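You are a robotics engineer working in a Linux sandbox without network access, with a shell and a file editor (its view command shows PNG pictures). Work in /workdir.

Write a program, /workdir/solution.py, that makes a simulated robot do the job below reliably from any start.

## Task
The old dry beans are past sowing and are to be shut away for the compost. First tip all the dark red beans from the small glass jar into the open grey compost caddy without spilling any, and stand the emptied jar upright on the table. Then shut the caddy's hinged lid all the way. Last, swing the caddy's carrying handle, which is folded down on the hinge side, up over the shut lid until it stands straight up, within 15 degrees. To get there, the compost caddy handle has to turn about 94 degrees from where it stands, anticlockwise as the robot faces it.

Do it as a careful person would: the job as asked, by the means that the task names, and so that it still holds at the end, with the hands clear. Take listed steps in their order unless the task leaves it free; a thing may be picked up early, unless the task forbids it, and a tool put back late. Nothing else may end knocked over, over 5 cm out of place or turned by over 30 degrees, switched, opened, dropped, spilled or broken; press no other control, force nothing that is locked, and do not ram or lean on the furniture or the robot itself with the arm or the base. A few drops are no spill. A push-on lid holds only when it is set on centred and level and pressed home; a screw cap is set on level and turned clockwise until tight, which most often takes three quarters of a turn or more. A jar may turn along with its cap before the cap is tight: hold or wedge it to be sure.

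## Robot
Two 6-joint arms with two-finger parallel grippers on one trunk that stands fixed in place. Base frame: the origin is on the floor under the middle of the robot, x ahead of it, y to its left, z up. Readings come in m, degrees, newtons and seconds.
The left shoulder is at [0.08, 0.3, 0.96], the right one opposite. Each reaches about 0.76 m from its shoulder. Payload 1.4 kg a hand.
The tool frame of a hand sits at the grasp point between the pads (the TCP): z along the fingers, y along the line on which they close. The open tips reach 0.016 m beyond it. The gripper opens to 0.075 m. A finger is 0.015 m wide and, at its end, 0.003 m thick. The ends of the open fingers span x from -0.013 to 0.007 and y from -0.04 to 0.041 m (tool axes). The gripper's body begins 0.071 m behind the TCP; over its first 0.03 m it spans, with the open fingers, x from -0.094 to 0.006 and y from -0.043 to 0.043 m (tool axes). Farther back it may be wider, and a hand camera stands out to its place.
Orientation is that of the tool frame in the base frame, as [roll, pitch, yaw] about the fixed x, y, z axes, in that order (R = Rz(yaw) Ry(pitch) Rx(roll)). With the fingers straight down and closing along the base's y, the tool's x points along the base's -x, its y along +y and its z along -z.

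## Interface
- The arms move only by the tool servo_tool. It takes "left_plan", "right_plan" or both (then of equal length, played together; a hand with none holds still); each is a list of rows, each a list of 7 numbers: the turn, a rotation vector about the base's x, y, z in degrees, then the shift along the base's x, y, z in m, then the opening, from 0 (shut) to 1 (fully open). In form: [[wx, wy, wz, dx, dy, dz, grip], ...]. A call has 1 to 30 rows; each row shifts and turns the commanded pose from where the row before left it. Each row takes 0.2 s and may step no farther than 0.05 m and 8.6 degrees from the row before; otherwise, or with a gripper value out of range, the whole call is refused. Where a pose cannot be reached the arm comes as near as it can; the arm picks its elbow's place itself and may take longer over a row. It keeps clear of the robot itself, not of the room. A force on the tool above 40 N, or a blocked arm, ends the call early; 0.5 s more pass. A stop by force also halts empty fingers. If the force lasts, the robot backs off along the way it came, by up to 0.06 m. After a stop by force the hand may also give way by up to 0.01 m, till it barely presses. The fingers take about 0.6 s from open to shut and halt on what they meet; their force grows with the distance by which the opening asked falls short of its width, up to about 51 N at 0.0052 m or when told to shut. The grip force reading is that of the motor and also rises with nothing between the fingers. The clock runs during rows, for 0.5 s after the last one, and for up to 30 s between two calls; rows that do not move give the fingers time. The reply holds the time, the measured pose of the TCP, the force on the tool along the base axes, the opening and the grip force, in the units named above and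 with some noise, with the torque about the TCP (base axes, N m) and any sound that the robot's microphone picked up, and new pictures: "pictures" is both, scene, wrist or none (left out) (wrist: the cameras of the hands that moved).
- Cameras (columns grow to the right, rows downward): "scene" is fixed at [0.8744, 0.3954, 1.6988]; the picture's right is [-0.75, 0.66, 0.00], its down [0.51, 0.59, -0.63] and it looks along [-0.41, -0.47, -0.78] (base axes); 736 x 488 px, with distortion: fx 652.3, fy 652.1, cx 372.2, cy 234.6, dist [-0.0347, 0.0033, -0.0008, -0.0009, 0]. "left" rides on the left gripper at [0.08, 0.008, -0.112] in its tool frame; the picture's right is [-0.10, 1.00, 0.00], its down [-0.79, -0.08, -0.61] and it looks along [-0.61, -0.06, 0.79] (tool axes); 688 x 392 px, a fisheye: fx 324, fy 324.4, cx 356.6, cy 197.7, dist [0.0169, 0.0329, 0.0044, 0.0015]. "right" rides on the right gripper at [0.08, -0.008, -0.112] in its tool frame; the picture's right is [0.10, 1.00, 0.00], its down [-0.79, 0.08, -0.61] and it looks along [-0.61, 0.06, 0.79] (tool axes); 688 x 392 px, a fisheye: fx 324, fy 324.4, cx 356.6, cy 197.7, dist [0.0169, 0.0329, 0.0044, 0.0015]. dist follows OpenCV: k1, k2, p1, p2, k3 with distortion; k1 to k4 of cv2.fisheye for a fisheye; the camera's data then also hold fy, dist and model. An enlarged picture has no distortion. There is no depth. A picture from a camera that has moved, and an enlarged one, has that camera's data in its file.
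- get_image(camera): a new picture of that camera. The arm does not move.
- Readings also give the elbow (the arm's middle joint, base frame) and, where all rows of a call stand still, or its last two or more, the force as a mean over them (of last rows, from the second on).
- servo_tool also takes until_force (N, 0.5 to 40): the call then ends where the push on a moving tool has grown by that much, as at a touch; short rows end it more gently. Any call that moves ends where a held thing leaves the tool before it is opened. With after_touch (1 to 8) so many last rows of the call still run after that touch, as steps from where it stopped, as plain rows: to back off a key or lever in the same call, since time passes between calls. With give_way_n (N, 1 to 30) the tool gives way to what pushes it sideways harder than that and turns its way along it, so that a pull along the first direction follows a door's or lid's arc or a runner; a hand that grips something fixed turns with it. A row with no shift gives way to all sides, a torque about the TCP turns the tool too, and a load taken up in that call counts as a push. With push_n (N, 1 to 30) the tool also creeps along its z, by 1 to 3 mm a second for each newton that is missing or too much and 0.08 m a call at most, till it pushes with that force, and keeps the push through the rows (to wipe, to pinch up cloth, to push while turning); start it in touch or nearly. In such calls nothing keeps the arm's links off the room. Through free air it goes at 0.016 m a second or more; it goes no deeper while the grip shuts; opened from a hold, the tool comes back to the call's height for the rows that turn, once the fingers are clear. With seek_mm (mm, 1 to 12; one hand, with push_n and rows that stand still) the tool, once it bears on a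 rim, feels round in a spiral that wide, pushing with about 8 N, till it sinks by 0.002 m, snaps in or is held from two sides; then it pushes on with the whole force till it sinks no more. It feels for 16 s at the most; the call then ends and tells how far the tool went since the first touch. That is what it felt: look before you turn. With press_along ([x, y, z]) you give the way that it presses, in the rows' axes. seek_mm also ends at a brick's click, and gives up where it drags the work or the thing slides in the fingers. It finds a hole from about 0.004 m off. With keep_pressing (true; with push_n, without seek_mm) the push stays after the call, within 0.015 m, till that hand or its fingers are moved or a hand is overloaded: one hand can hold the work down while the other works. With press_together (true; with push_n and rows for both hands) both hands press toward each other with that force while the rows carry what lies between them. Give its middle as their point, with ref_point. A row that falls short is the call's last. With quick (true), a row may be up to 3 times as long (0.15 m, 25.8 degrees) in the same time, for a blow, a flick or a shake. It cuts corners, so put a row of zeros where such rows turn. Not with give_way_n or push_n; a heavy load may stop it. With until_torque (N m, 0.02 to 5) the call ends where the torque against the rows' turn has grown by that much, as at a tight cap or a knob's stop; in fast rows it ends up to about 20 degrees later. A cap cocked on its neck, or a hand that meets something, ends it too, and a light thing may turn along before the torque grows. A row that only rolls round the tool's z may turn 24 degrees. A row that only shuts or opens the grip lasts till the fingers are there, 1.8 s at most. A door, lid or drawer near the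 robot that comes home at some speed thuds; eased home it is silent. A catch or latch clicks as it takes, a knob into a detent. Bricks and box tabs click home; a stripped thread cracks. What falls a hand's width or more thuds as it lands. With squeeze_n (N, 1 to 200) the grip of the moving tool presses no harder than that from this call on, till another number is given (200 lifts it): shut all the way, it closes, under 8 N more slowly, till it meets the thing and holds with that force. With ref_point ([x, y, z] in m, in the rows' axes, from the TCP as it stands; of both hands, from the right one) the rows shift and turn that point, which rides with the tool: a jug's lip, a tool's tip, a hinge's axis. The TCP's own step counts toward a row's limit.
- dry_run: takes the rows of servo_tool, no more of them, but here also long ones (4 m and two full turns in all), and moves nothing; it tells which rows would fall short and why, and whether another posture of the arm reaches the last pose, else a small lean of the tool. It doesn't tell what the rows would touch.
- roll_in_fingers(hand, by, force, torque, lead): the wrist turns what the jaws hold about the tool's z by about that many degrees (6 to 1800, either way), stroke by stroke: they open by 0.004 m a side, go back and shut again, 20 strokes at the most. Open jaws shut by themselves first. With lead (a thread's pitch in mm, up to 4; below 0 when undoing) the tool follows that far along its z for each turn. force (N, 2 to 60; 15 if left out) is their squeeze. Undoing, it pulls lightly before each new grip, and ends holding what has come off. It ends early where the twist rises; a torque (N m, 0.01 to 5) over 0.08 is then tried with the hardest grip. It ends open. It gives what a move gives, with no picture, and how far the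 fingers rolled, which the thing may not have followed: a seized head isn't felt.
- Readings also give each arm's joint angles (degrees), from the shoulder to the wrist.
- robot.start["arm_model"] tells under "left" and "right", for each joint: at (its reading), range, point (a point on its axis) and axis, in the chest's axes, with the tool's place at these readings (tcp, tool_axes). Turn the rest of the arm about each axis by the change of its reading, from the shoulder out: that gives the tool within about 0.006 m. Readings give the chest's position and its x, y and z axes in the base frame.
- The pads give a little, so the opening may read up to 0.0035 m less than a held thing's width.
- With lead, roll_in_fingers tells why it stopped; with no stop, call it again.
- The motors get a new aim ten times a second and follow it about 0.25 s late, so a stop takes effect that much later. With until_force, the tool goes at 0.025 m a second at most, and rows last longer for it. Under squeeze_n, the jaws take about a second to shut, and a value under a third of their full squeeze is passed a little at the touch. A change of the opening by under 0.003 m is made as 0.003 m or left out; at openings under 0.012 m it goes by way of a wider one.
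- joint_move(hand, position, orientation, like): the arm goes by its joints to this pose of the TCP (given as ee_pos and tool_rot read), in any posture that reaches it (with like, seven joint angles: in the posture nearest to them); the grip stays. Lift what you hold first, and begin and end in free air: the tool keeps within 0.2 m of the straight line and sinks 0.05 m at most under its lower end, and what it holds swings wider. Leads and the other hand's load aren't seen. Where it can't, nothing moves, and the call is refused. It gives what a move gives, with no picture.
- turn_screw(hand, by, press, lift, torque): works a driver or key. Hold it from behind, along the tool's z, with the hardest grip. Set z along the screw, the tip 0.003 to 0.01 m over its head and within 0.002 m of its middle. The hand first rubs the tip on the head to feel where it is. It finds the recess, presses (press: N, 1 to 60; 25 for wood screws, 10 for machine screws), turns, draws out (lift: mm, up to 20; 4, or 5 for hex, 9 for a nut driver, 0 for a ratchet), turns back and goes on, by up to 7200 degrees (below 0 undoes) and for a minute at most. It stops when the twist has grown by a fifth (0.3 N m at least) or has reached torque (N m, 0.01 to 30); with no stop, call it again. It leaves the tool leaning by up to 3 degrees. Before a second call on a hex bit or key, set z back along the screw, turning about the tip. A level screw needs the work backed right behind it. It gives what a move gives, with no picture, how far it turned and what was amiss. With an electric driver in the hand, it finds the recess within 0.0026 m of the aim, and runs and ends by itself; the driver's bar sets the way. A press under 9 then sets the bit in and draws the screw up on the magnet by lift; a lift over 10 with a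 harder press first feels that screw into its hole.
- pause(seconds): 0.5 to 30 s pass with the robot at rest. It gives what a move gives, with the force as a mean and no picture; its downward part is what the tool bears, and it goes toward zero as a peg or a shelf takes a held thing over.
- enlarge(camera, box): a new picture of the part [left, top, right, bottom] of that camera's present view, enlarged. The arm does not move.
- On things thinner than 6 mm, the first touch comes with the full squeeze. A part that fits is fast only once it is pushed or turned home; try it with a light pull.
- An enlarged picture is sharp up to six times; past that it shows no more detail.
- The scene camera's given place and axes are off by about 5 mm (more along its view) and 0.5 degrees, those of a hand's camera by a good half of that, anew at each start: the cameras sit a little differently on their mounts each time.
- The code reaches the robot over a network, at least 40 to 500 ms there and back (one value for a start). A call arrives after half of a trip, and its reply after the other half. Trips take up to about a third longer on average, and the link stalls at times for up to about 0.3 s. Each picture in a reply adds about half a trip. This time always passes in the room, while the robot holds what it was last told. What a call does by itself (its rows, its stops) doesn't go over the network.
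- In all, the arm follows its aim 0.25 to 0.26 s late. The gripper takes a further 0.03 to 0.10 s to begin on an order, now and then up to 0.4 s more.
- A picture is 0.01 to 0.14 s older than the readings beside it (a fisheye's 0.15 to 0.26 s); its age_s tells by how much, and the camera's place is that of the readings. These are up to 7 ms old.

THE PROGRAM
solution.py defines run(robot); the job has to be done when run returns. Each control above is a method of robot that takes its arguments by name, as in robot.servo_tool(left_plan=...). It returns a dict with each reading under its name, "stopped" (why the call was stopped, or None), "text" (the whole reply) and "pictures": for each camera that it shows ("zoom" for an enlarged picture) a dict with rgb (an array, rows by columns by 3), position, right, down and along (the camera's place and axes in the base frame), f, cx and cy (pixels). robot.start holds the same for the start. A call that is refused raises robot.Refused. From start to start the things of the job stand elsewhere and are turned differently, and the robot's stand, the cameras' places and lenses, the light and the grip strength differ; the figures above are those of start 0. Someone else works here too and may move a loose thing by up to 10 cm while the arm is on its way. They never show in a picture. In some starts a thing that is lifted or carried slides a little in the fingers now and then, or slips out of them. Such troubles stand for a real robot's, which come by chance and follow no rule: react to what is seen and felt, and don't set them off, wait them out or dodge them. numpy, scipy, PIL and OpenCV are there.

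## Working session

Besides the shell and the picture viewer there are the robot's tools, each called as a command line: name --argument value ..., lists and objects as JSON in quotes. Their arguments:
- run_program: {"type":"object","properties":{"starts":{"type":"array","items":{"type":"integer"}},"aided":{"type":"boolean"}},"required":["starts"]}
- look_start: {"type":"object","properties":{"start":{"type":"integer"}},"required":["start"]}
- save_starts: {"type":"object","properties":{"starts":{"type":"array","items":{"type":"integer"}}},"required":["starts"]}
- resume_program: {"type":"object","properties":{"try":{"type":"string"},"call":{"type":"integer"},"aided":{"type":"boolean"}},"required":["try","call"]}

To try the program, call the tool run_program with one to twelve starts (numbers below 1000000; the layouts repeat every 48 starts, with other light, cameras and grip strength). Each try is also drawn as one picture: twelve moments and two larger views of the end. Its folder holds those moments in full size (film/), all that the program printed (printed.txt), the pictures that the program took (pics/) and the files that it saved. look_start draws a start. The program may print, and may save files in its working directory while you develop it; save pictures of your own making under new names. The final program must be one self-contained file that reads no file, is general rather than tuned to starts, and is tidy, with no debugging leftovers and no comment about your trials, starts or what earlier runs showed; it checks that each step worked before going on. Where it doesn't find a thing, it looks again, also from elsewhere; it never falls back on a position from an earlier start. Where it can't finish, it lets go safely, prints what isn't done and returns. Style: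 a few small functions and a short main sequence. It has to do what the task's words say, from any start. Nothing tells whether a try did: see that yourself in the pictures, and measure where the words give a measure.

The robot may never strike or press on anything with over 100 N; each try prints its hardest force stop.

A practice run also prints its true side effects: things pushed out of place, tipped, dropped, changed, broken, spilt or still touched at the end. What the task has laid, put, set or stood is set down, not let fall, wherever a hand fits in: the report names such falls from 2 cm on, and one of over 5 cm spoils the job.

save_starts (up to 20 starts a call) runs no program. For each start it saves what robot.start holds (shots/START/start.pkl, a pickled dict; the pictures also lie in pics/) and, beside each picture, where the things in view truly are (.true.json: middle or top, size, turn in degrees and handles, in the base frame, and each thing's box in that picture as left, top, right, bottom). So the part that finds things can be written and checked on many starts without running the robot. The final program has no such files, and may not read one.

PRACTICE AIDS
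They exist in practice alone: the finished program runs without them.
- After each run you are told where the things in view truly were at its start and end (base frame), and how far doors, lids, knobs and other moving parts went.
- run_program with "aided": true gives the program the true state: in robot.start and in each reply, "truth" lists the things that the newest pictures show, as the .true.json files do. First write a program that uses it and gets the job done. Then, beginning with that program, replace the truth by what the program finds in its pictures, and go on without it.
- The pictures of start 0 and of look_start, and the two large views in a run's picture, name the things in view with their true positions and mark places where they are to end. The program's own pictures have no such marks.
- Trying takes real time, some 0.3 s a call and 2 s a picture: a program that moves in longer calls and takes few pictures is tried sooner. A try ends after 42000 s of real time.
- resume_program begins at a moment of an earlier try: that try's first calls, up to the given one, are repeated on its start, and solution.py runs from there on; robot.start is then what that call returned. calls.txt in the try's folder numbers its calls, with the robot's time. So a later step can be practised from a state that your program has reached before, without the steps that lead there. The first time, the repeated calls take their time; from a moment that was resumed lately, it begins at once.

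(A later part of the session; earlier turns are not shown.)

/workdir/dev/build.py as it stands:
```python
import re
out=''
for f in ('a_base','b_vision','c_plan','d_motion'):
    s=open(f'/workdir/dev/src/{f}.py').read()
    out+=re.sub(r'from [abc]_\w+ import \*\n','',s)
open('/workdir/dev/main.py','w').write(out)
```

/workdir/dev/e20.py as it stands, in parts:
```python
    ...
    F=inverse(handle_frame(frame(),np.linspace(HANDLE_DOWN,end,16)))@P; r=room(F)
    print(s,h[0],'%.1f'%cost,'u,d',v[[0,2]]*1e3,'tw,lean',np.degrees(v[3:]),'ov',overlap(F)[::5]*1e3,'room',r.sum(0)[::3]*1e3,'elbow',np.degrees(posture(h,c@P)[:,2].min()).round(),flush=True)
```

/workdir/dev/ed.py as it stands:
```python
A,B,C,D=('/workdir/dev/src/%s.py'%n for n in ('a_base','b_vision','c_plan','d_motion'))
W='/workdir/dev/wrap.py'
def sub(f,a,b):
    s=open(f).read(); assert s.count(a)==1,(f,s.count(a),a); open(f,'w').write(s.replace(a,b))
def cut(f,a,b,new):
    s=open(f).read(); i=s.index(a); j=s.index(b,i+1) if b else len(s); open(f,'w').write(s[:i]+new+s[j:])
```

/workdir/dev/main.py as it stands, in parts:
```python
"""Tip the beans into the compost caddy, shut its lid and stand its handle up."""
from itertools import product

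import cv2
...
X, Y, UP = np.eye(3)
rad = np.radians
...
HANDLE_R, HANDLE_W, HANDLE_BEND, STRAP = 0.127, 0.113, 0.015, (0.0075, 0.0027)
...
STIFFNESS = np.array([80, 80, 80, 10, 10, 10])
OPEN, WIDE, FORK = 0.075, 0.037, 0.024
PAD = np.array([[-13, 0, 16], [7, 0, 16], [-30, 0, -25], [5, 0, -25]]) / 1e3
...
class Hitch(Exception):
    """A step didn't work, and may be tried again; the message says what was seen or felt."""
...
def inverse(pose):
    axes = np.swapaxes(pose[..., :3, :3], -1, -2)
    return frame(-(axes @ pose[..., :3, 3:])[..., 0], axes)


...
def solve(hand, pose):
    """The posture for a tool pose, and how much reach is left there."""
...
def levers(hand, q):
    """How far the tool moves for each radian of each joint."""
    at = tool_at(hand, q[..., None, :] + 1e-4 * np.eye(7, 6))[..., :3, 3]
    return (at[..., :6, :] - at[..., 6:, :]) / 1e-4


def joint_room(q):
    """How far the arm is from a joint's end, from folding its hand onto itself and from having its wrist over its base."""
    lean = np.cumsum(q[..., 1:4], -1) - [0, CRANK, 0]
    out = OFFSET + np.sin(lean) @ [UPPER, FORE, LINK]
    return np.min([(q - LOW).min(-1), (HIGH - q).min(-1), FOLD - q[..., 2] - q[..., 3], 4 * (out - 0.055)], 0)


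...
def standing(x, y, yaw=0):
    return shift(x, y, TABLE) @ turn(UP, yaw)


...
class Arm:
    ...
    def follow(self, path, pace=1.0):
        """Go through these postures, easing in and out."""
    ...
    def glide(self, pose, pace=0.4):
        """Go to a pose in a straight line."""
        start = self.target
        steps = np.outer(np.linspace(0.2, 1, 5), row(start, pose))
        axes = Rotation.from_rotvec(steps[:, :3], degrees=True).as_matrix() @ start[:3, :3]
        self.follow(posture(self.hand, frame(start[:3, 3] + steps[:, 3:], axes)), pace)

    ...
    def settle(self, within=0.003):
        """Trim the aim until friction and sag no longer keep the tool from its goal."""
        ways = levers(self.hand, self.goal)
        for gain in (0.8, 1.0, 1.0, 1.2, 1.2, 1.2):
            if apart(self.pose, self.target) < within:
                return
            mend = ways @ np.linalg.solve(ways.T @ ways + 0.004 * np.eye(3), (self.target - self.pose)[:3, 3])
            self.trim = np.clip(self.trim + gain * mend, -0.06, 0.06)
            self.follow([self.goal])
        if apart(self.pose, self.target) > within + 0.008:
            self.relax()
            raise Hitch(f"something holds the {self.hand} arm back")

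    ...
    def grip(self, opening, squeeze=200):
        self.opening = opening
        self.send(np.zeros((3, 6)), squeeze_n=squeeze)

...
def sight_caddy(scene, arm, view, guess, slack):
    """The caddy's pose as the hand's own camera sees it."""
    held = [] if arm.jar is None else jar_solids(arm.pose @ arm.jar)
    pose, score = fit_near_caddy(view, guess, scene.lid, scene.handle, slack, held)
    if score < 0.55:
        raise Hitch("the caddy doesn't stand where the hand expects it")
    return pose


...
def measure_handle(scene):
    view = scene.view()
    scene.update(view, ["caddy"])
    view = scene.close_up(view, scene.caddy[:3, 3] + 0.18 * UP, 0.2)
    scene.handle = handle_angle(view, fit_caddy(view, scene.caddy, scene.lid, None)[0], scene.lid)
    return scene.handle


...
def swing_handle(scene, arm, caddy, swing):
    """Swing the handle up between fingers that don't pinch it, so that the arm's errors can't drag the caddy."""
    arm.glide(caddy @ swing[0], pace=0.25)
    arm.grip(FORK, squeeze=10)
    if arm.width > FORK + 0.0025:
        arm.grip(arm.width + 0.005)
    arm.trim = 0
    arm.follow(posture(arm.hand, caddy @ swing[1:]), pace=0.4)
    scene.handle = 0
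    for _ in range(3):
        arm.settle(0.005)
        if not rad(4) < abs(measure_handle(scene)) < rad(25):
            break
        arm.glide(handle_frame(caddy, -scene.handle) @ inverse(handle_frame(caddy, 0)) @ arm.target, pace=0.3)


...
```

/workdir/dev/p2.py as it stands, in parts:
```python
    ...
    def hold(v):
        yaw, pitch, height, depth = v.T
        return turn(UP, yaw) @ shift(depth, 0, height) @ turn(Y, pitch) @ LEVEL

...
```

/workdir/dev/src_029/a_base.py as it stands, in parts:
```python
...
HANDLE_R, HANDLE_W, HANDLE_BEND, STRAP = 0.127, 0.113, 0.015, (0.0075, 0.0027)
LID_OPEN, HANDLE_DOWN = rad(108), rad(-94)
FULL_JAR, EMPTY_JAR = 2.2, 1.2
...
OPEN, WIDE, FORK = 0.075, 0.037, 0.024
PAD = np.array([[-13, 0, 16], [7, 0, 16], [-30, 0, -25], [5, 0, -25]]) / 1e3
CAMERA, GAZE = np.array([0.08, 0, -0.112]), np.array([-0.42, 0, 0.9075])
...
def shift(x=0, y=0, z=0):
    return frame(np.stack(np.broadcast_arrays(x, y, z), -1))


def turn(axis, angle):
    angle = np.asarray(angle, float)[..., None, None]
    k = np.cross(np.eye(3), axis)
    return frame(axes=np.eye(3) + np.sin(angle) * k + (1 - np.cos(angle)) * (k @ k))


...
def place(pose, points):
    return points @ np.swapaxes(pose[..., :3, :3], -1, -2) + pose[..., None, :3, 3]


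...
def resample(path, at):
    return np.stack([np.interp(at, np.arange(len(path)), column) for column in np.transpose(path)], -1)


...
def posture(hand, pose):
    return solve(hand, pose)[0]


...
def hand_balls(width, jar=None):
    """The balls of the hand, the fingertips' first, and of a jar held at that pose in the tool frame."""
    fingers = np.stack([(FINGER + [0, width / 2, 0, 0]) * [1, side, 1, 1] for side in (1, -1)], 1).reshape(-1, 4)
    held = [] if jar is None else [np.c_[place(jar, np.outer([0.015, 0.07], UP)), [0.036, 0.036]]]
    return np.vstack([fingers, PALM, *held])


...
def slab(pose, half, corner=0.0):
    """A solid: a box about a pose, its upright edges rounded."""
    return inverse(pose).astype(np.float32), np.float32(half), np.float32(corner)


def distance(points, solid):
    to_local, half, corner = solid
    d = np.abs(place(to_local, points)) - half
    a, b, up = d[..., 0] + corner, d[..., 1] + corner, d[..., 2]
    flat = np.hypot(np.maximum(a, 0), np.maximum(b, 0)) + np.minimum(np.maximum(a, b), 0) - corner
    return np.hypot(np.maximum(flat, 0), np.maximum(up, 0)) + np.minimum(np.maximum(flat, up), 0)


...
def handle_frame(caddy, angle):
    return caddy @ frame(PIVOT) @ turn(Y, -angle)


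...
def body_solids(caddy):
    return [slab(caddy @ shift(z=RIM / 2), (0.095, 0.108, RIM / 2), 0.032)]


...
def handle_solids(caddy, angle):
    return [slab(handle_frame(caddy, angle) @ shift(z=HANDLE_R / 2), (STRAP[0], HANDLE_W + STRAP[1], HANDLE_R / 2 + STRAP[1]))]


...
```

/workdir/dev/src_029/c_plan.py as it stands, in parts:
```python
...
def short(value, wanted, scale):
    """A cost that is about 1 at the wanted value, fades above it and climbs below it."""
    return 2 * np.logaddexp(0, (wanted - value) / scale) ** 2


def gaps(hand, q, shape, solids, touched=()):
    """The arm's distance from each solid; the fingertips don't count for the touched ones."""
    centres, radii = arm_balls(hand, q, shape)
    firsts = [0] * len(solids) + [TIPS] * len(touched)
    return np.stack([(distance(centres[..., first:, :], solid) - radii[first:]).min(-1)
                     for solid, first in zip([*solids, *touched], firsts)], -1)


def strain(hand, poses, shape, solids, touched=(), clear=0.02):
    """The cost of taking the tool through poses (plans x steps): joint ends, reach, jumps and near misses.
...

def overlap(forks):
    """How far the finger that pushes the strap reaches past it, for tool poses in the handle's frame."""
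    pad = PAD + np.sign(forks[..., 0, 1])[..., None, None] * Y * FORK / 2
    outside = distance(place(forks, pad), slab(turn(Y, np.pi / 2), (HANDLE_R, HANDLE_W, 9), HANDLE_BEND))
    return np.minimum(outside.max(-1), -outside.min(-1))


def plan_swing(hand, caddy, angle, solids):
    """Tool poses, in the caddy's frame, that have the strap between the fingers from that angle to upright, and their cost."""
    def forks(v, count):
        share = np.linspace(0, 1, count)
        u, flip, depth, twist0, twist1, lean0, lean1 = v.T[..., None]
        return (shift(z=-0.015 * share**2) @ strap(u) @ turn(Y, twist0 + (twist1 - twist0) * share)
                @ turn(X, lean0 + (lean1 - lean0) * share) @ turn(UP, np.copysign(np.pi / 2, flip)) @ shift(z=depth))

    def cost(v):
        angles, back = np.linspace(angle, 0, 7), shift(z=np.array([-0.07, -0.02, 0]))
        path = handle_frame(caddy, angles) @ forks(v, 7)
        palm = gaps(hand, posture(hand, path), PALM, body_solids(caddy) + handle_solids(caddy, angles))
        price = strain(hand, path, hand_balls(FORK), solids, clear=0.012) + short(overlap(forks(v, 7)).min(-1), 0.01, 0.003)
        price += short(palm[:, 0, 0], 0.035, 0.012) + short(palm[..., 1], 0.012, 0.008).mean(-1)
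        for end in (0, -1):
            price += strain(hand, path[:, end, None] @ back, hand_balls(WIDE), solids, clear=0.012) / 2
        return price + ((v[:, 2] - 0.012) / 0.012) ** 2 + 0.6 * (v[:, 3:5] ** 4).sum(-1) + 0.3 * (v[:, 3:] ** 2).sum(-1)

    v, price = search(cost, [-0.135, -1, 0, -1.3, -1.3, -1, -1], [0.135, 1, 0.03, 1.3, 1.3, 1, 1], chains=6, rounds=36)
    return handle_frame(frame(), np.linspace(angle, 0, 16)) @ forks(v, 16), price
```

```bash
cd /workdir/dev; cat > /tmp/p.py <<'EOF'
from ed import *
sub(A,"LID_OPEN, HANDLE_DOWN = rad(108), rad(-94)","LID_OPEN, HANDLE_DOWN, SWING_TO = rad([108, -94, 3])")
sub(A,"PAD = np.array([[-13, 0, 16], [7, 0, 16], [-30, 0, -25], [5, 0, -25]]) / 1e3","PAD = np.array([[-30, 0, -25], [-13, 0, 16], [7, 0, 16], [5, 0, -25]]) / 1e3")
cut(C,"def overlap(forks):","def plan_swing",'''def fork_fit(forks):
    """For tool poses in the handle's frame: how far the pushing finger reaches past the strap, and the strap's play."""
    outline, sides = resample(PAD, np.linspace(0, 3, 19)), np.array([1, -1])[:, None, None]
    across = np.sign(forks[..., 0, 1])[..., None, None, None] * Y * FORK / 2
    pads = place(forks[..., None, :, :], outline + sides * across)
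    outside = distance(pads, slab(turn(Y, np.pi / 2), (HANDLE_R, HANDLE_W, 9), HANDLE_BEND))
    play = (sides * pads)[..., 0] - STRAP[0] + 2 * np.maximum(np.abs(outside) - 0.003, 0)
    return np.minimum(outside.max(-1), -outside.min(-1))[..., 0], play.min(-1).sum(-1)


''')
sub(C,'''        angles, back = np.linspace(angle, 0, 7), shift(z=np.array([-0.07, -0.02, 0]))
        path = handle_frame(caddy, angles) @ forks(v, 7)
        palm = gaps(hand, posture(hand, path), PALM, body_solids(caddy) + handle_solids(caddy, angles))
        price = strain(hand, path, hand_balls(FORK), solids, clear=0.012) + short(overlap(forks(v, 7)).min(-1), 0.01, 0.003)
''','''        angles, back = np.linspace(angle, SWING_TO, 7), shift(z=np.array([-0.07, -0.02, 0]))
        path, (overlap, play) = handle_frame(caddy, angles) @ forks(v, 7), fork_fit(forks(v, 7))
        palm = gaps(hand, posture(hand, path), PALM, body_solids(caddy) + handle_solids(caddy, angles))
        price = strain(hand, path, hand_balls(FORK), solids, clear=0.012)
        price += short(overlap.min(-1), 0.01, 0.003) + short(play.min(-1), -0.001, 0.004)
''')
sub(C,"np.linspace(angle, 0, 16)","np.linspace(angle, SWING_TO, 16)")
EOF
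PYTHONPATH=. python /tmp/p.py; sed -i "s/overlap(F)\[::5\]\*1e3/fork_fit(F)[0][::5]*1e3,'play',fork_fit(F)[1][::3]*1e3/" e20.py; export OMP_NUM_THREADS=1; (python e20.py 0 1 4 5 15 15 16 19 24 > /tmp/a.txt &  python e20.py 25 25 29 37 40 40 42 47 > /tmp/b.txt; wait); cat /tmp/a.txt /tmp/b.txt
```

```text
0 l 1.1 u,d [-119.    9.] tw,lean [15.  2. 23. 11.] ov [14. 16. 23. 22.] play [5. 5. 6. 7. 8. 9.] room [3. 4. 5. 6. 8. 9.] elbow 124.0
1 r 0.9 u,d [-118.   12.] tw,lean [ 4.  8. 28. 25.] ov [14. 14. 20. 24.] play [8. 7. 7. 7. 7. 9.] room [7. 7. 7. 6. 6. 8.] elbow 92.0
4 l 1.2 u,d [-119.    9.] tw,lean [17. -2. 24.  6.] ov [14. 17. 24. 19.] play [4. 5. 6. 8. 9. 9.] room [2. 4. 5. 7. 9. 9.] elbow 138.0
5 r 2.6 u,d [121.   4.] tw,lean [ 30.  -5. -24.  -6.] ov [12. 16. 19. 21.] play [2. 2. 4. 7. 9. 9.] room [-0.  2.  4.  6.  9.  9.] elbow 107.0
15 l 5.1 u,d [121.   6.] tw,lean [ 39.   2. -21.  23.] ov [10. 15. 19. 20.] play [-2. -1.  1.  5.  8.  9.] room [-4. -3.  0.  5.  7.  9.] elbow 98.0
15 l 5.1 u,d [121.   6.] tw,lean [ 40.  20. -21.   8.] ov [10. 13. 14. 19.] play [-2. -1. -1.  4.  8. 10.] room [-4. -4. -3.  3.  7.  7.] elbow 97.0
16 r 1.3 u,d [119.   9.] tw,lean [ 17.  -3. -24.  -9.] ov [14. 17. 24. 20.] play [4. 5. 6. 7. 9. 9.] room [2. 4. 5. 7. 9. 9.] elbow 140.0
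19 l 1.6 u,d [-110.    4.] tw,lean [ 9. -7. 19.  2.] ov [17. 18. 21. 25.] play [8. 8. 8. 9. 8. 7.] room [7. 8. 8. 9. 8. 6.] elbow 66.0
24 l 1.9 u,d [119.   4.] tw,lean [ 25.  -5. -21.  21.] ov [14. 16. 19. 19.] play [3. 4. 7. 8. 9. 9.] room [1. 2. 5. 7. 9. 8.] elbow 136.0
25 l 5.0 u,d [-89.   9.] tw,lean [ 38.   3. -35. -27.] ov [12. 16. 20. 16.] play [-1.  1.  1.  2.  5.  8.] room [-2. -1.  0.  2.  4.  7.] elbow 66.0
25 l 5.0 u,d [-89.   9.] tw,lean [ 38.   3. -36. -26.] ov [12. 16. 21. 15.] play [-1.  1.  1.  2.  5.  8.] room [-2. -1.  0.  2.  4.  7.] elbow 64.0
29 l 1.7 u,d [118.   4.] tw,lean [ 25.  -4. -20. -12.] ov [14. 17. 20. 21.] play [3. 3. 5. 8. 9. 9.] room [1. 3. 5. 7. 9. 8.] elbow 91.0
37 r 2.0 u,d [104.   2.] tw,lean [ 14. -17.   8. -16.] ov [14. 18. 21. 16.] play [ 8.  9.  9.  9. 10.  8.] room [7. 8. 9. 8. 7. 5.] elbow 85.0
40 l 2.4 u,d [104.   0.] tw,lean [ 18. -31.  29. -28.] ov [14. 17. 21. 12.] play [6. 9. 9. 8. 8. 6.] room [5. 8. 9. 7. 6. 2.] elbow 49.0
40 l 2.3 u,d [106.   1.] tw,lean [ 16. -29.  40. -19.] ov [15. 18. 22. 13.] play [ 8.  7.  9. 10.  8.  6.] room [5. 7. 9. 7. 6. 2.] elbow 46.0
42 l 1.4 u,d [-120.    9.] tw,lean [19. -8. 22. 10.] ov [14. 17. 24. 19.] play [3. 4. 6. 8. 9. 9.] room [1. 3. 6. 8. 8. 8.] elbow 132.0
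47 l 1.6 u,d [-114.    8.] tw,lean [19.  2. 25. 17.] ov [14. 17. 22. 20.] play [4. 5. 6. 8. 9. 9.] room [3. 3. 4. 6. 8. 8.] elbow 153.0
```

```bash
cd /workdir/dev; cat > /tmp/p.py <<'EOF'
from ed import *
sub(A,"rad([108, -94, 3])","rad([108, -94, 4])")
sub(A,"OPEN, WIDE, FORK = 0.075, 0.037, 0.024","OPEN, WIDE, FORK = 0.075, 0.038, 0.028")
sub(A,"from itertools import product\n","from contextlib import suppress\nfrom itertools import product\n")
sub(A,'''def joint_room(q):''','''def steer(hand, q, way):
    """The least change of posture that shifts the tool that way."""
    ways = levers(hand, q)
    return ways @ np.linalg.solve(ways.T @ ways + 0.004 * np.eye(3), way)


def joint_room(q):''')
sub(C,"short(play.min(-1), -0.001, 0.004)","short(play.min(-1), 0.002, 0.004)")
sub(D,"        ways = levers(self.hand, self.goal)\n","")
sub(D,'''            mend = ways @ np.linalg.solve(ways.T @ ways + 0.004 * np.eye(3), (self.target - self.pose)[:3, 3])
            self.trim = np.clip(self.trim + gain * mend, -0.06, 0.06)''','''            mend = steer(self.hand, self.goal, (self.target - self.pose)[:3, 3])
            self.trim = np.clip(self.trim + gain * mend, -0.06, 0.06)''')
sub(D,'''    arm.grip(FORK, squeeze=10)
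    if arm.width > FORK + 0.0025:
        arm.grip(arm.width + 0.005)
''','''    with suppress(Hitch):  # The strap sliding between the closing fingers reads as a lost hold.
        arm.grip(FORK, squeeze=10)
''')
sub(D,'''        if not rad(4) < abs(measure_handle(scene)) < rad(25):
            break
        arm.glide(handle_frame(caddy, -scene.handle) @ inverse(handle_frame(caddy, 0)) @ arm.target, pace=0.3)
''','''        if not rad(5) < abs(measure_handle(scene)) < rad(25):
            break
        arm.follow([arm.goal + steer(arm.hand, arm.goal, scene.handle * HANDLE_R * caddy[:3, 0])], pace=0.3)
''')
sub(D,"    if score < 0.55:\n        raise Hitch(\"the caddy","    if score < (0.55 if slack > 0.025 else 0.45):\n        raise Hitch(\"the caddy")
EOF
PYTHONPATH=. python /tmp/p.py; python build.py; export OMP_NUM_THREADS=1; (python e20.py 0 1 4 5 15 15 16 19 24 > /tmp/a.txt &  python e20.py 25 25 29 37 40 40 42 47 > /tmp/b.txt; wait); cat /tmp/a.txt /tmp/b.txt
python - <<'EOF'
import sys; sys.path.insert(0,'/workdir/dev')
from main import *
c=standing(.5,0,.3)
print(place(handle_frame(c,rad(-9)),HANDLE_R*UP[None])+rad(-9)*HANDLE_R*c[:3,0], place(handle_frame(c,0),HANDLE_R*UP[None]))
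EOF
```

```text
0 l 1.1 u,d [-120.    9.] tw,lean [14. -3. 23.  9.] ov [14. 17. 24. 20.] play [ 9. 10. 10. 11. 13. 13.] room [ 7.  8. 10. 11. 13. 13.] elbow 124.0
1 r 0.8 u,d [-119.   12.] tw,lean [ 3.  8. 28. 23.] ov [14. 15. 20. 24.] play [12. 11. 11. 11. 11. 13.] room [12. 11. 11. 10. 10. 12.] elbow 92.0
4 l 1.2 u,d [-119.    9.] tw,lean [17. -9. 23.  9.] ov [14. 17. 24. 18.] play [ 8.  9. 10. 13. 12. 13.] room [ 6.  8. 10. 13. 12. 12.] elbow 138.0
5 r 2.6 u,d [122.   5.] tw,lean [ 30.  -7. -23.  -6.] ov [12. 17. 21. 23.] play [ 5.  5.  8. 11. 13. 13.] room [ 3.  5.  8. 11. 13. 12.] elbow 107.0
15 l 5.4 u,d [119.   8.] tw,lean [ 40.   2. -18.  22.] ov [10. 15. 20. 17.] play [ 1.  2.  5. 10. 12. 13.] room [-2.  0.  5.  9. 11. 13.] elbow 85.0
15 l 5.2 u,d [119.   9.] tw,lean [ 40.  19. -17.  -0.] ov [10. 13. 16. 20.] play [ 1.  1.  1.  6. 11. 14.] room [-2. -1.  0.  6. 10. 12.] elbow 82.0
16 r 1.3 u,d [120.   9.] tw,lean [ 16.  -7. -23.  -6.] ov [14. 17. 24. 19.] play [ 8.  9. 10. 12. 13. 13.] room [ 6.  8. 10. 12. 13. 12.] elbow 141.0
19 r 1.7 u,d [111.   2.] tw,lean [  4. -25. -18. -40.] ov [17. 19. 23. 18.] play [12. 13. 12. 11. 11. 11.] room [12. 13. 11. 10. 10.  8.] elbow 51.0
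24 l 1.7 u,d [119.   5.] tw,lean [ 25. -16. -20.   3.] ov [14. 19. 21. 16.] play [ 7.  7. 10. 13. 13. 13.] room [ 5.  7. 10. 13. 12. 12.] elbow 152.0
25 l 5.3 u,d [-91.   8.] tw,lean [ 38.  -3. -35. -28.] ov [10. 15. 19. 16.] play [ 4.  5.  5.  9. 11. 11.] room [ 2.  4.  5.  7. 10. 11.] elbow 67.0
25 l 5.2 u,d [-91.   7.] tw,lean [ 38.   1. -35. -27.] ov [10. 16. 20. 17.] play [ 4.  5.  6.  8. 10. 13.] room [ 2.  4.  5.  7.  9. 13.] elbow 64.0
29 l 1.7 u,d [119.   5.] tw,lean [ 25.  -1. -20. -10.] ov [14. 17. 20. 22.] play [ 7.  7.  8. 11. 13. 13.] room [ 5.  6.  8. 10. 12. 13.] elbow 96.0
37 r 1.7 u,d [117.   5.] tw,lean [ 25.  -4. -21. -22.] ov [14. 16. 21. 23.] play [ 7.  7.  9. 11. 13. 13.] room [ 5.  7.  9. 11. 13. 12.] elbow 132.0
40 l 2.4 u,d [106.   0.] tw,lean [ 15. -29.  35. -21.] ov [15. 17. 21. 12.] play [12. 12. 13. 12. 12. 10.] room [10. 12. 13. 11. 10.  6.] elbow 45.0
40 l 2.4 u,d [107.   0.] tw,lean [ 14. -29.  41. -18.] ov [15. 18. 22. 12.] play [12. 12. 13. 13. 13. 10.] room [10. 12. 12. 11. 10.  7.] elbow 44.0
42 l 1.4 u,d [-120.   10.] tw,lean [ 19. -10.  22.  10.] ov [14. 17. 23. 18.] play [ 7.  8. 10. 12. 12. 13.] room [ 5.  7. 10. 12. 12. 12.] elbow 132.0
47 l 1.6 u,d [-115.    4.] tw,lean [20. -8. 21. 11.] ov [15. 18. 20. 20.] play [ 9.  9. 11. 13. 13. 12.] room [ 7.  9. 10. 12. 13. 12.] elbow 153.0
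[[ 4.99921723e-01 -2.42138294e-05  1.02543642e+00]] [[0.5   0.    1.027]]
```

run_program --starts '[89,90,91,92,93,94,95,96,97,116,118,122]' --aided true

```text
start 89: the program ran to its end; ended at 278 s after 104 calls; force stops 0; side effects: none; picture: runs/030_start89/film.png
truly, at the start (base frame, m): jar of bean seeds middle [0.492, -0.242, 0.783], turned -147.0 degrees; compost caddy middle [0.504, 0.074, 0.834], turned -12.0 degrees; patio table top [0.68, -0.085, 0.74], turned -90.0 degrees; compost caddy lid middle [0.531, 0.201, 1.019], turned to 108.0 degrees (shut 0.0, open 108.0); compost caddy handle middle [0.524, 0.165, 0.893], turned to -94.0 degrees (shut -94.0, open 94.0); sponge middle [0.48, 0.515, 0.756]; soil scoop middle [0.68, -0.42, 0.761], turned -80.0 degrees; green mixing tub middle [0.51, -0.65, 0.776], turned -90.0 degrees; monstera plant label middle [0.77, -0.44, 0.741], turned -86.0 degrees
truly, at the end (base frame, m): jar of bean seeds middle [0.494, -0.244, 0.783], turned -147.0 degrees; compost caddy middle [0.504, 0.074, 0.834], turned -12.0 degrees; patio table top [0.68, -0.085, 0.74], turned -90.0 degrees; compost caddy lid middle [0.504, 0.073, 0.935], turned to -0.0 degrees (shut 0.0, open 108.0); compost caddy handle middle [0.503, 0.07, 0.994], turned to 2.2 degrees (shut -94.0, open 94.0)
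truly, parts that move: compost caddy lid turns from 0 (shut) to 108 (open) degrees: 108 at the start, -0 to 108 on the way, -0 at the end; compost caddy handle turns from -94 (shut) to 94 (open) degrees: -94 at the start, -94 to 2.2 on the way, 2.2 at the end; leaf stalk turns from 0 (shut) to 60 (open) degrees: 0 at the start, 0 to 0 on the way, 0 at the end; leaf stalk turns from 0 (shut) to 60 (open) degrees: -0 at the start, -0 to -0 on the way, -0 at the end; leaf stalk turns from 0 (shut) to 60 (open) degrees: -0 at the start, -0 to -0 on the way, -0 at the end
empty_jar: the caddy has moved

start 90: the program ran to its end; ended at 230 s after 97 calls; force stops 0; side effects: none; picture: runs/030_start90/film.png
truly, at the start (base frame, m): jar of bean seeds middle [0.595, -0.155, 0.783], turned -117.0 degrees; compost caddy middle [0.489, 0.024, 0.834], turned 166.0 degrees; compost caddy lid middle [0.457, -0.103, 1.019], turned to 108.0 degrees (shut 0.0, open 108.0); compost caddy handle middle [0.466, -0.067, 0.893], turned to -94.0 degrees (shut -94.0, open 94.0); garden trowel middle [0.612, 0.393, 0.755], turned -37.0 degrees; watering can middle [0.297, 0.566, 0.846], turned 135.0 degrees; leaf stalk middle [0.615, 0.575, 1.02], turned to -0.0 degrees (shut 0.0, open 60.0); elephant ear plant middle [0.743, 0.488, 0.898], turned -45.0 degrees; grey clay pot middle [0.742, 0.488, 0.812], turned -45.0 degrees
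truly, at the end (base frame, m): jar of bean seeds middle [0.588, -0.163, 0.783], turned -111.0 degrees; compost caddy middle [0.489, 0.024, 0.834], turned 166.0 degrees; compost caddy lid middle [0.489, 0.025, 0.935], turned to -0.0 degrees (shut 0.0, open 108.0); compost caddy handle middle [0.489, 0.026, 0.994], turned to 1.5 degrees (shut -94.0, open 94.0); watering can middle [0.297, 0.566, 0.846], turned 135.0 degrees; sponge middle [0.117, 0.421, 0.756]
truly, parts that move: compost caddy lid turns from 0 (shut) to 108 (open) degrees: 108 at the start, -0 to 108 on the way, -0 at the end; compost caddy handle turns from -94 (shut) to 94 (open) degrees: -94 at the start, -94 to 1.5 on the way, 1.5 at the end; leaf stalk turns from 0 (shut) to 60 (open) degrees: -0 at the start, -0 to -0 on the way, -0 at the end

start 91: the program ran to its end; ended at 221 s after 88 calls; force stops 0; side effects: none; picture: runs/030_start91/film.png
truly, at the start (base frame, m): jar of bean seeds middle [0.742, -0.209, 0.783], turned 70.0 degrees; compost caddy middle [0.653, 0.04, 0.834], turned 66.0 degrees; patio table top [0.88, 0.015, 0.74], turned -90.0 degrees; compost caddy lid middle [0.534, 0.093, 1.019], turned to 108.0 degrees (shut 0.0, open 108.0); compost caddy handle middle [0.568, 0.078, 0.893], turned to -94.0 degrees (shut -94.0, open 94.0); green mixing tub middle [0.71, -0.55, 0.776], turned -90.0 degrees; sponge middle [0.68, 0.615, 0.756]
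truly, at the end (base frame, m): jar of bean seeds middle [0.745, -0.207, 0.783], turned 65.0 degrees; compost caddy middle [0.653, 0.04, 0.834], turned 66.0 degrees; patio table top [0.88, 0.015, 0.74], turned -90.0 degrees; compost caddy lid middle [0.654, 0.04, 0.935], turned to -0.0 degrees (shut 0.0, open 108.0); compost caddy handle middle [0.568, 0.078, 0.893], turned to -94.0 degrees (shut -94.0, open 94.0)
truly, parts that move: compost caddy lid turns from 0 (shut) to 108 (open) degrees: 108 at the start, -0 to 108 on the way, -0 at the end; compost caddy handle turns from -94 (shut) to 94 (open) degrees: -94 at the start, -94 to -94 on the way, -94 at the end
press_lid: the right arm stopped in row 6 (right hand): the arm was blocked (hand on something outside); the c
press_lid: the right arm stopped in row 6 (right hand): the arm was blocked (hand on something outside); the c
press_lid: the right arm stopped in row 6 (right hand): the arm was blocked (hand on something outside); the c
Not done: pressing the lid shut; standing the handle straight up

start 92: the program ran to its end; ended at 269 s after 96 calls; force stops 0; side effects: none; picture: runs/030_start92/film.png
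truly, at the start (base frame, m): jar of bean seeds middle [0.634, -0.151, 0.783], turned -110.0 degrees; compost caddy middle [0.608, 0.051, 0.834], turned 65.0 degrees; patio table top [0.78, 0.015, 0.74], turned -90.0 degrees; compost caddy lid middle [0.49, 0.106, 1.019], turned to 108.0 degrees (shut 0.0, open 108.0); compost caddy handle middle [0.523, 0.09, 0.893], turned to -94.0 degrees (shut -94.0, open 94.0); green mixing tub middle [0.61, -0.55, 0.776], turned -90.0 degrees; sponge middle [0.58, 0.615, 0.756]; soil scoop middle [0.78, -0.32, 0.761], turned -80.0 degrees
truly, at the end (base frame, m): jar of bean seeds middle [0.634, -0.153, 0.783], turned -115.0 degrees; compost caddy middle [0.608, 0.051, 0.834], turned 65.0 degrees; patio table top [0.78, 0.015, 0.74], turned -90.0 degrees; compost caddy lid middle [0.609, 0.05, 0.935], turned to -0.0 degrees (shut 0.0, open 108.0); compost caddy handle middle [0.607, 0.052, 0.994], turned to -0.8 degrees (shut -94.0, open 94.0)
truly, parts that move: compost caddy lid turns from 0 (shut) to 108 (open) degrees: 108 at the start, -0 to 108 on the way, -0 at the end; compost caddy handle turns from -94 (shut) to 94 (open) degrees: -94 at the start, -94 to -0.8 on the way, -0.8 at the end; leaf stalk turns from 0 (shut) to 60 (open) degrees: -0 at the start, -0 to -0 on the way, -0 at the end; leaf stalk turns from 0 (shut) to 60 (open) degrees: 0 at the start, 0 to 0 on the way, 0 at the end; leaf stalk turns from 0 (shut) to 60 (open) degrees: 0 at the start, 0 to 0 on the way, 0 at the end; leaf stalk turns from 0 (shut) to 60 (open) degrees: 0 at the start, 0 to 0 on the way, 0 at the end; leaf stalk turns from 0 (shut) to 60 (open) degrees: -0 at the start, -0 to -0 on the way, -0 at the end; leaf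 stalk turns from 0 (shut) to 60 (open) degrees: 0 at the start, 0 to 0 on the way, 0 at the end
press_lid: the right arm stopped in row 6 (right hand): the arm was blocked (hand on something outside); the c

start 93: the program ran to its end; ended at 261 s after 99 calls; force stops 0; side effects: none; picture: runs/030_start93/film.png
truly, at the start (base frame, m): jar of bean seeds middle [0.603, -0.203, 0.783], turned -146.0 degrees; compost caddy middle [0.609, 0.027, 0.834], turned 79.0 degrees; compost caddy lid middle [0.481, 0.053, 1.019], turned to 108.0 degrees (shut 0.0, open 108.0); compost caddy handle middle [0.517, 0.046, 0.893], turned to -94.0 degrees (shut -94.0, open 94.0); sponge middle [0.63, 0.565, 0.756]; green mixing tub middle [0.66, -0.6, 0.776], turned -90.0 degrees
truly, at the end (base frame, m): jar of bean seeds middle [0.607, -0.202, 0.783], turned -146.0 degrees; compost caddy middle [0.609, 0.027, 0.834], turned 79.0 degrees; compost caddy lid middle [0.61, 0.027, 0.935], turned to -0.0 degrees (shut 0.0, open 108.0); compost caddy handle middle [0.607, 0.028, 0.994], turned to -1.4 degrees (shut -94.0, open 94.0)
truly, parts that move: compost caddy lid turns from 0 (shut) to 108 (open) degrees: 108 at the start, -0 to 108 on the way, -0 at the end; compost caddy handle turns from -94 (shut) to 94 (open) degrees: -94 at the start, -94 to -1.4 on the way, -1.4 at the end

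start 94: the program ran to its end; ended at 201 s after 76 calls; force stops 0; side effects: none; picture: runs/030_start94/film.png
truly, at the start (base frame, m): jar of bean seeds middle [0.743, -0.107, 0.783], turned 141.0 degrees; compost caddy middle [0.559, -0.016, 0.834], turned 48.0 degrees; patio table top [0.682, 0.138, 0.74], turned -45.0 degrees; compost caddy lid middle [0.461, 0.071, 1.019], turned to 108.0 degrees (shut 0.0, open 108.0); compost caddy handle middle [0.489, 0.047, 0.893], turned to -94.0 degrees (shut -94.0, open 94.0); garden trowel middle [0.612, 0.393, 0.755], turned -37.0 degrees; watering can middle [0.297, 0.566, 0.846], turned 135.0 degrees; leaf stalk middle [0.615, 0.575, 1.02], turned to -0.0 degrees (shut 0.0, open 60.0); elephant ear plant middle [0.743, 0.488, 0.898], turned -45.0 degrees; grey clay pot middle [0.742, 0.488, 0.812], turned -45.0 degrees
truly, at the end (base frame, m): jar of bean seeds middle [0.744, -0.106, 0.783], turned 140.0 degrees; compost caddy middle [0.562, -0.015, 0.834], turned 50.0 degrees; patio table top [0.682, 0.138, 0.74], turned -45.0 degrees; compost caddy lid middle [0.563, -0.015, 0.935], turned to -0.0 degrees (shut 0.0, open 108.0); compost caddy handle middle [0.491, 0.046, 0.893], turned to -94.0 degrees (shut -94.0, open 94.0); watering can middle [0.297, 0.566, 0.846], turned 135.0 degrees; sponge middle [0.117, 0.421, 0.756]; leaf stalk middle [0.615, 0.575, 1.02], turned to -0.0 degrees (shut 0.0, open 60.0)
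truly, parts that move: compost caddy lid turns from 0 (shut) to 108 (open) degrees: 108 at the start, -0 to 108 on the way, -0 at the end; compost caddy handle turns from -94 (shut) to 94 (open) degrees: -94 at the start, -94 to -94 on the way, -94 at the end; leaf stalk turns from 0 (shut) to 60 (open) degrees: -0 at the start, -0 to -0 on the way, -0 at the end

start 95: the program ran to its end; ended at 264 s after 101 calls; force stops 0; side effects: none; picture: runs/030_start95/film.png
truly, at the start (base frame, m): jar of bean seeds middle [0.496, -0.244, 0.783], turned -168.0 degrees; compost caddy middle [0.51, 0.174, 0.834], turned 164.0 degrees; patio table top [0.63, 0.065, 0.74], turned -90.0 degrees; compost caddy lid middle [0.474, 0.049, 1.019], turned to 108.0 degrees (shut 0.0, open 108.0); compost caddy handle middle [0.484, 0.084, 0.893], turned to -94.0 degrees (shut -94.0, open 94.0); green mixing tub middle [0.46, -0.5, 0.776], turned -90.0 degrees; soil scoop middle [0.63, -0.27, 0.761], turned -80.0 degrees; monstera plant label middle [0.72, -0.29, 0.741], turned -86.0 degrees; money tree plant label middle [0.755, -0.29, 0.741], turned -91.0 degrees; ball of twine middle [0.7, -0.54, 0.768], turned -90.0 degrees; sponge middle [0.43, 0.665, 0.756]; alocasia plant label middle [0.79, -0.29, 0.741], turned -96.0 degrees
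truly, at the end (base frame, m): jar of bean seeds middle [0.5, -0.246, 0.783], turned -169.0 degrees; compost caddy middle [0.513, 0.174, 0.834], turned 164.0 degrees; patio table top [0.63, 0.065, 0.74], turned -90.0 degrees; compost caddy lid middle [0.513, 0.175, 0.935], turned to -0.0 degrees (shut 0.0, open 108.0); compost caddy handle middle [0.514, 0.179, 0.994], turned to 3.1 degrees (shut -94.0, open 94.0)
truly, parts that move: compost caddy lid turns from 0 (shut) to 108 (open) degrees: 108 at the start, -0 to 108 on the way, -0 at the end; compost caddy handle turns from -94 (shut) to 94 (open) degrees: -94 at the start, -94 to 3.1 on the way, 3.1 at the end; leaf stalk turns from 0 (shut) to 60 (open) degrees: -0 at the start, -0 to -0 on the way, -0 at the end; leaf stalk turns from 0 (shut) to 60 (open) degrees: 0 at the start, 0 to 0 on the way, 0 at the end; leaf stalk turns from 0 (shut) to 60 (open) degrees: -0 at the start, -0 to -0 on the way, -0 at the end; leaf stalk turns from 0 (shut) to 60 (open) degrees: 0 at the start, 0 to 0 on the way, 0 at the end; leaf stalk turns from 0 (shut) to 60 (open) degrees: 0 at the start, 0 to 0 on the way, 0 at the end; leaf stalk turns from 0 (shut) to 60 (open) degrees: 0 at the start, 0 to 0 on the way, 0 at the end

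start 96: the program ran to its end; ended at 261 s after 95 calls; force stops 0; side effects: none; picture: runs/030_start96/film.png
truly, at the start (base frame, m): jar of bean seeds middle [0.759, -0.207, 0.783], turned -17.0 degrees; compost caddy middle [0.521, 0.096, 0.834], turned -178.0 degrees; compost caddy lid middle [0.525, -0.035, 1.019], turned to 108.0 degrees (shut 0.0, open 108.0); compost caddy handle middle [0.524, 0.002, 0.893], turned to -94.0 degrees (shut -94.0, open 94.0); garden trowel middle [0.577, 0.428, 0.755], turned -37.0 degrees; watering can middle [0.262, 0.601, 0.846], turned 135.0 degrees; sponge middle [0.081, 0.456, 0.756]; leaf stalk middle [0.579, 0.61, 1.02], turned to -0.0 degrees (shut 0.0, open 60.0); elephant ear plant middle [0.707, 0.523, 0.898], turned -45.0 degrees; grey clay pot middle [0.707, 0.524, 0.812], turned -45.0 degrees
truly, at the end (base frame, m): jar of bean seeds middle [0.763, -0.213, 0.783], turned -17.0 degrees; compost caddy middle [0.521, 0.096, 0.834], turned -178.0 degrees; compost caddy lid middle [0.521, 0.097, 0.935], turned to -0.0 degrees (shut 0.0, open 108.0); compost caddy handle middle [0.521, 0.096, 0.994], turned to 0.2 degrees (shut -94.0, open 94.0); sponge middle [0.081, 0.456, 0.756]
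truly, parts that move: compost caddy lid turns from 0 (shut) to 108 (open) degrees: 108 at the start, -0 to 108 on the way, -0 at the end; compost caddy handle turns from -94 (shut) to 94 (open) degrees: -94 at the start, -94 to 0.2 on the way, 0.2 at the end; leaf stalk turns from 0 (shut) to 60 (open) degrees: -0 at the start, -0 to -0 on the way, -0 at the end; leaf stalk turns from 0 (shut) to 60 (open) degrees: -0 at the start, -0 to -0 on the way, -0 at the end; leaf stalk turns from 0 (shut) to 60 (open) degrees: 0 at the start, 0 to 0 on the way, 0 at the end

start 97: the program ran to its end; ended at 254 s after 102 calls; force stops 0; side effects: none; picture: runs/030_start97/film.png
truly, at the start (base frame, m): jar of bean seeds middle [0.732, -0.159, 0.783], turned 53.0 degrees; compost caddy middle [0.618, 0.129, 0.834], turned -167.0 degrees; patio table top [0.718, 0.173, 0.74], turned -45.0 degrees; compost caddy lid middle [0.648, 0.002, 1.019], turned to 108.0 degrees (shut 0.0, open 108.0); compost caddy handle middle [0.639, 0.038, 0.893], turned to -94.0 degrees (shut -94.0, open 94.0); garden trowel middle [0.647, 0.428, 0.755], turned -37.0 degrees; sponge middle [0.152, 0.456, 0.756]; watering can middle [0.332, 0.601, 0.846], turned 135.0 degrees; leaf stalk middle [0.65, 0.61, 1.02], turned to -0.0 degrees (shut 0.0, open 60.0); elephant ear plant middle [0.778, 0.523, 0.898], turned -45.0 degrees; grey clay pot middle [0.777, 0.524, 0.812], turned -45.0 degrees
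truly, at the end (base frame, m): jar of bean seeds middle [0.732, -0.158, 0.783], turned 61.0 degrees; compost caddy middle [0.618, 0.129, 0.834], turned -167.0 degrees; patio table top [0.718, 0.173, 0.74], turned -45.0 degrees; compost caddy lid middle [0.618, 0.13, 0.935], turned to -0.0 degrees (shut 0.0, open 108.0); compost caddy handle middle [0.617, 0.131, 0.994], turned to 1.3 degrees (shut -94.0, open 94.0); watering can middle [0.332, 0.601, 0.846], turned 135.0 degrees; sponge middle [0.152, 0.456, 0.756]
truly, parts that move: compost caddy lid turns from 0 (shut) to 108 (open) degrees: 108 at the start, -0 to 108 on the way, -0 at the end; compost caddy handle turns from -94 (shut) to 94 (open) degrees: -94 at the start, -94 to 1.3 on the way, 1.3 at the end; leaf stalk turns from 0 (shut) to 60 (open) degrees: -0 at the start, -0 to -0 on the way, -0 at the end; leaf stalk turns from 0 (shut) to 60 (open) degrees: -0 at the start, -0 to -0 on the way, -0 at the end; leaf stalk turns from 0 (shut) to 60 (open) degrees: 0 at the start, 0 to 0 on the way, 0 at the end; leaf stalk turns from 0 (shut) to 60 (open) degrees: -0 at the start, -0 to -0 on the way, -0 at the end

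start 116: the program ran to its end; ended at 306 s after 135 calls; force stops 0; side effects: none; picture: runs/030_start116/film.png
truly, at the start (base frame, m): jar of bean seeds middle [0.796, -0.093, 0.783], turned 126.0 degrees; compost caddy middle [0.6, 0.068, 0.834], turned 2.0 degrees; patio table top [0.718, 0.173, 0.74], turned -45.0 degrees; compost caddy lid middle [0.596, 0.199, 1.019], turned to 108.0 degrees (shut 0.0, open 108.0); compost caddy handle middle [0.598, 0.162, 0.893], turned to -94.0 degrees (shut -94.0, open 94.0); garden trowel middle [0.647, 0.428, 0.755], turned -37.0 degrees; sponge middle [0.152, 0.456, 0.756]; watering can middle [0.332, 0.601, 0.846], turned 135.0 degrees; leaf stalk middle [0.65, 0.61, 1.02], turned to -0.0 degrees (shut 0.0, open 60.0); elephant ear plant middle [0.778, 0.523, 0.898], turned -45.0 degrees; grey clay pot middle [0.777, 0.524, 0.812], turned -45.0 degrees
truly, at the end (base frame, m): jar of bean seeds middle [0.736, -0.104, 0.783], turned 125.0 degrees; compost caddy middle [0.603, 0.068, 0.834], turned 2.0 degrees; patio table top [0.718, 0.173, 0.74], turned -45.0 degrees; compost caddy lid middle [0.603, 0.067, 0.935], turned to -0.0 degrees (shut 0.0, open 108.0); compost caddy handle middle [0.603, 0.062, 0.994], turned to 3.6 degrees (shut -94.0, open 94.0); watering can middle [0.332, 0.601, 0.846], turned 135.0 degrees; sponge middle [0.152, 0.456, 0.756]
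truly, parts that move: compost caddy lid turns from 0 (shut) to 108 (open) degrees: 108 at the start, -0 to 108 on the way, -0 at the end; compost caddy handle turns from -94 (shut) to 94 (open) degrees: -94 at the start, -94 to 3.6 on the way, 3.6 at the end; leaf stalk turns from 0 (shut) to 60 (open) degrees: -0 at the start, -0 to -0 on the way, -0 at the end; leaf stalk turns from 0 (shut) to 60 (open) degrees: -0 at the start, -0 to -0 on the way, -0 at the end; leaf stalk turns from 0 (shut) to 60 (open) degrees: 0 at the start, 0 to 0 on the way, 0 at the end; leaf stalk turns from 0 (shut) to 60 (open) degrees: -0 at the start, -0 to -0 on the way, -0 at the end
press_lid: the right arm stopped in row 5 (right hand): the arm was blocked (hand on something outside); the c

start 118: the program ran to its end; ended at 324 s after 123 calls; force stops 0; side effects: none; picture: runs/030_start118/film.png
truly, at the start (base frame, m): jar of bean seeds middle [0.82, -0.293, 0.783], turned -1.0 degrees; compost caddy middle [0.493, 0.147, 0.834], turned -111.0 degrees; patio table top [0.718, 0.103, 0.74], turned -45.0 degrees; compost caddy lid middle [0.615, 0.101, 1.019], turned to 108.0 degrees (shut 0.0, open 108.0); compost caddy handle middle [0.581, 0.114, 0.893], turned to -94.0 degrees (shut -94.0, open 94.0); sponge middle [0.152, 0.385, 0.756]; watering can middle [0.332, 0.53, 0.846], turned 135.0 degrees; garden trowel middle [0.647, 0.358, 0.755], turned -37.0 degrees; leaf stalk middle [0.65, 0.54, 1.02], turned to -0.0 degrees (shut 0.0, open 60.0); elephant ear bulb middle [0.443, 0.717, 0.789], turned 115.0 degrees
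truly, at the end (base frame, m): jar of bean seeds middle [0.755, -0.285, 0.783], turned 0.0 degrees; compost caddy middle [0.493, 0.147, 0.834], turned -111.0 degrees; patio table top [0.718, 0.103, 0.74], turned -45.0 degrees; compost caddy lid middle [0.492, 0.147, 0.935], turned to -0.0 degrees (shut 0.0, open 108.0); compost caddy handle middle [0.497, 0.146, 0.994], turned to -2.2 degrees (shut -94.0, open 94.0); watering can middle [0.332, 0.53, 0.846], turned 135.0 degrees; sponge middle [0.152, 0.385, 0.756]
truly, parts that move: compost caddy lid turns from 0 (shut) to 108 (open) degrees: 108 at the start, -0 to 108 on the way, -0 at the end; compost caddy handle turns from -94 (shut) to 94 (open) degrees: -94 at the start, -94 to -2.2 on the way, -2.2 at the end; leaf stalk turns from 0 (shut) to 60 (open) degrees: -0 at the start, -0 to -0 on the way, -0 at the end

start 122: the program ran to its end; ended at 323 s after 107 calls; force stops 0; side effects: none; picture: runs/030_start122/film.png
truly, at the start (base frame, m): jar of bean seeds middle [0.597, -0.179, 0.783], turned 57.0 degrees; compost caddy middle [0.613, 0.094, 0.834], turned 67.0 degrees; compost caddy lid middle [0.493, 0.145, 1.019], turned to 108.0 degrees (shut 0.0, open 108.0); compost caddy handle middle [0.527, 0.131, 0.893], turned to -94.0 degrees (shut -94.0, open 94.0); sponge middle [0.63, 0.565, 0.756]; green mixing tub middle [0.66, -0.6, 0.776], turned -90.0 degrees
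truly, at the end (base frame, m): jar of bean seeds middle [0.596, -0.173, 0.783], turned 60.0 degrees; compost caddy middle [0.613, 0.094, 0.834], turned 67.0 degrees; compost caddy lid middle [0.614, 0.094, 0.935], turned to -0.0 degrees (shut 0.0, open 108.0); compost caddy handle middle [0.611, 0.095, 0.994], turned to -1.9 degrees (shut -94.0, open 94.0)
truly, parts that move: compost caddy lid turns from 0 (shut) to 108 (open) degrees: 108 at the start, -0 to 108 on the way, -0 at the end; compost caddy handle turns from -94 (shut) to 94 (open) degrees: -94 at the start, -94 to -1.9 on the way, -1.9 at the end
empty_jar: the caddy doesn't stand where the hand expects it
empty_jar: the caddy doesn't stand where the hand expects it
empty_jar: the caddy doesn't stand where the hand expects it
press_lid: the left arm stopped in row 5 (left hand): the arm was blocked (hand on something outside); the com
```

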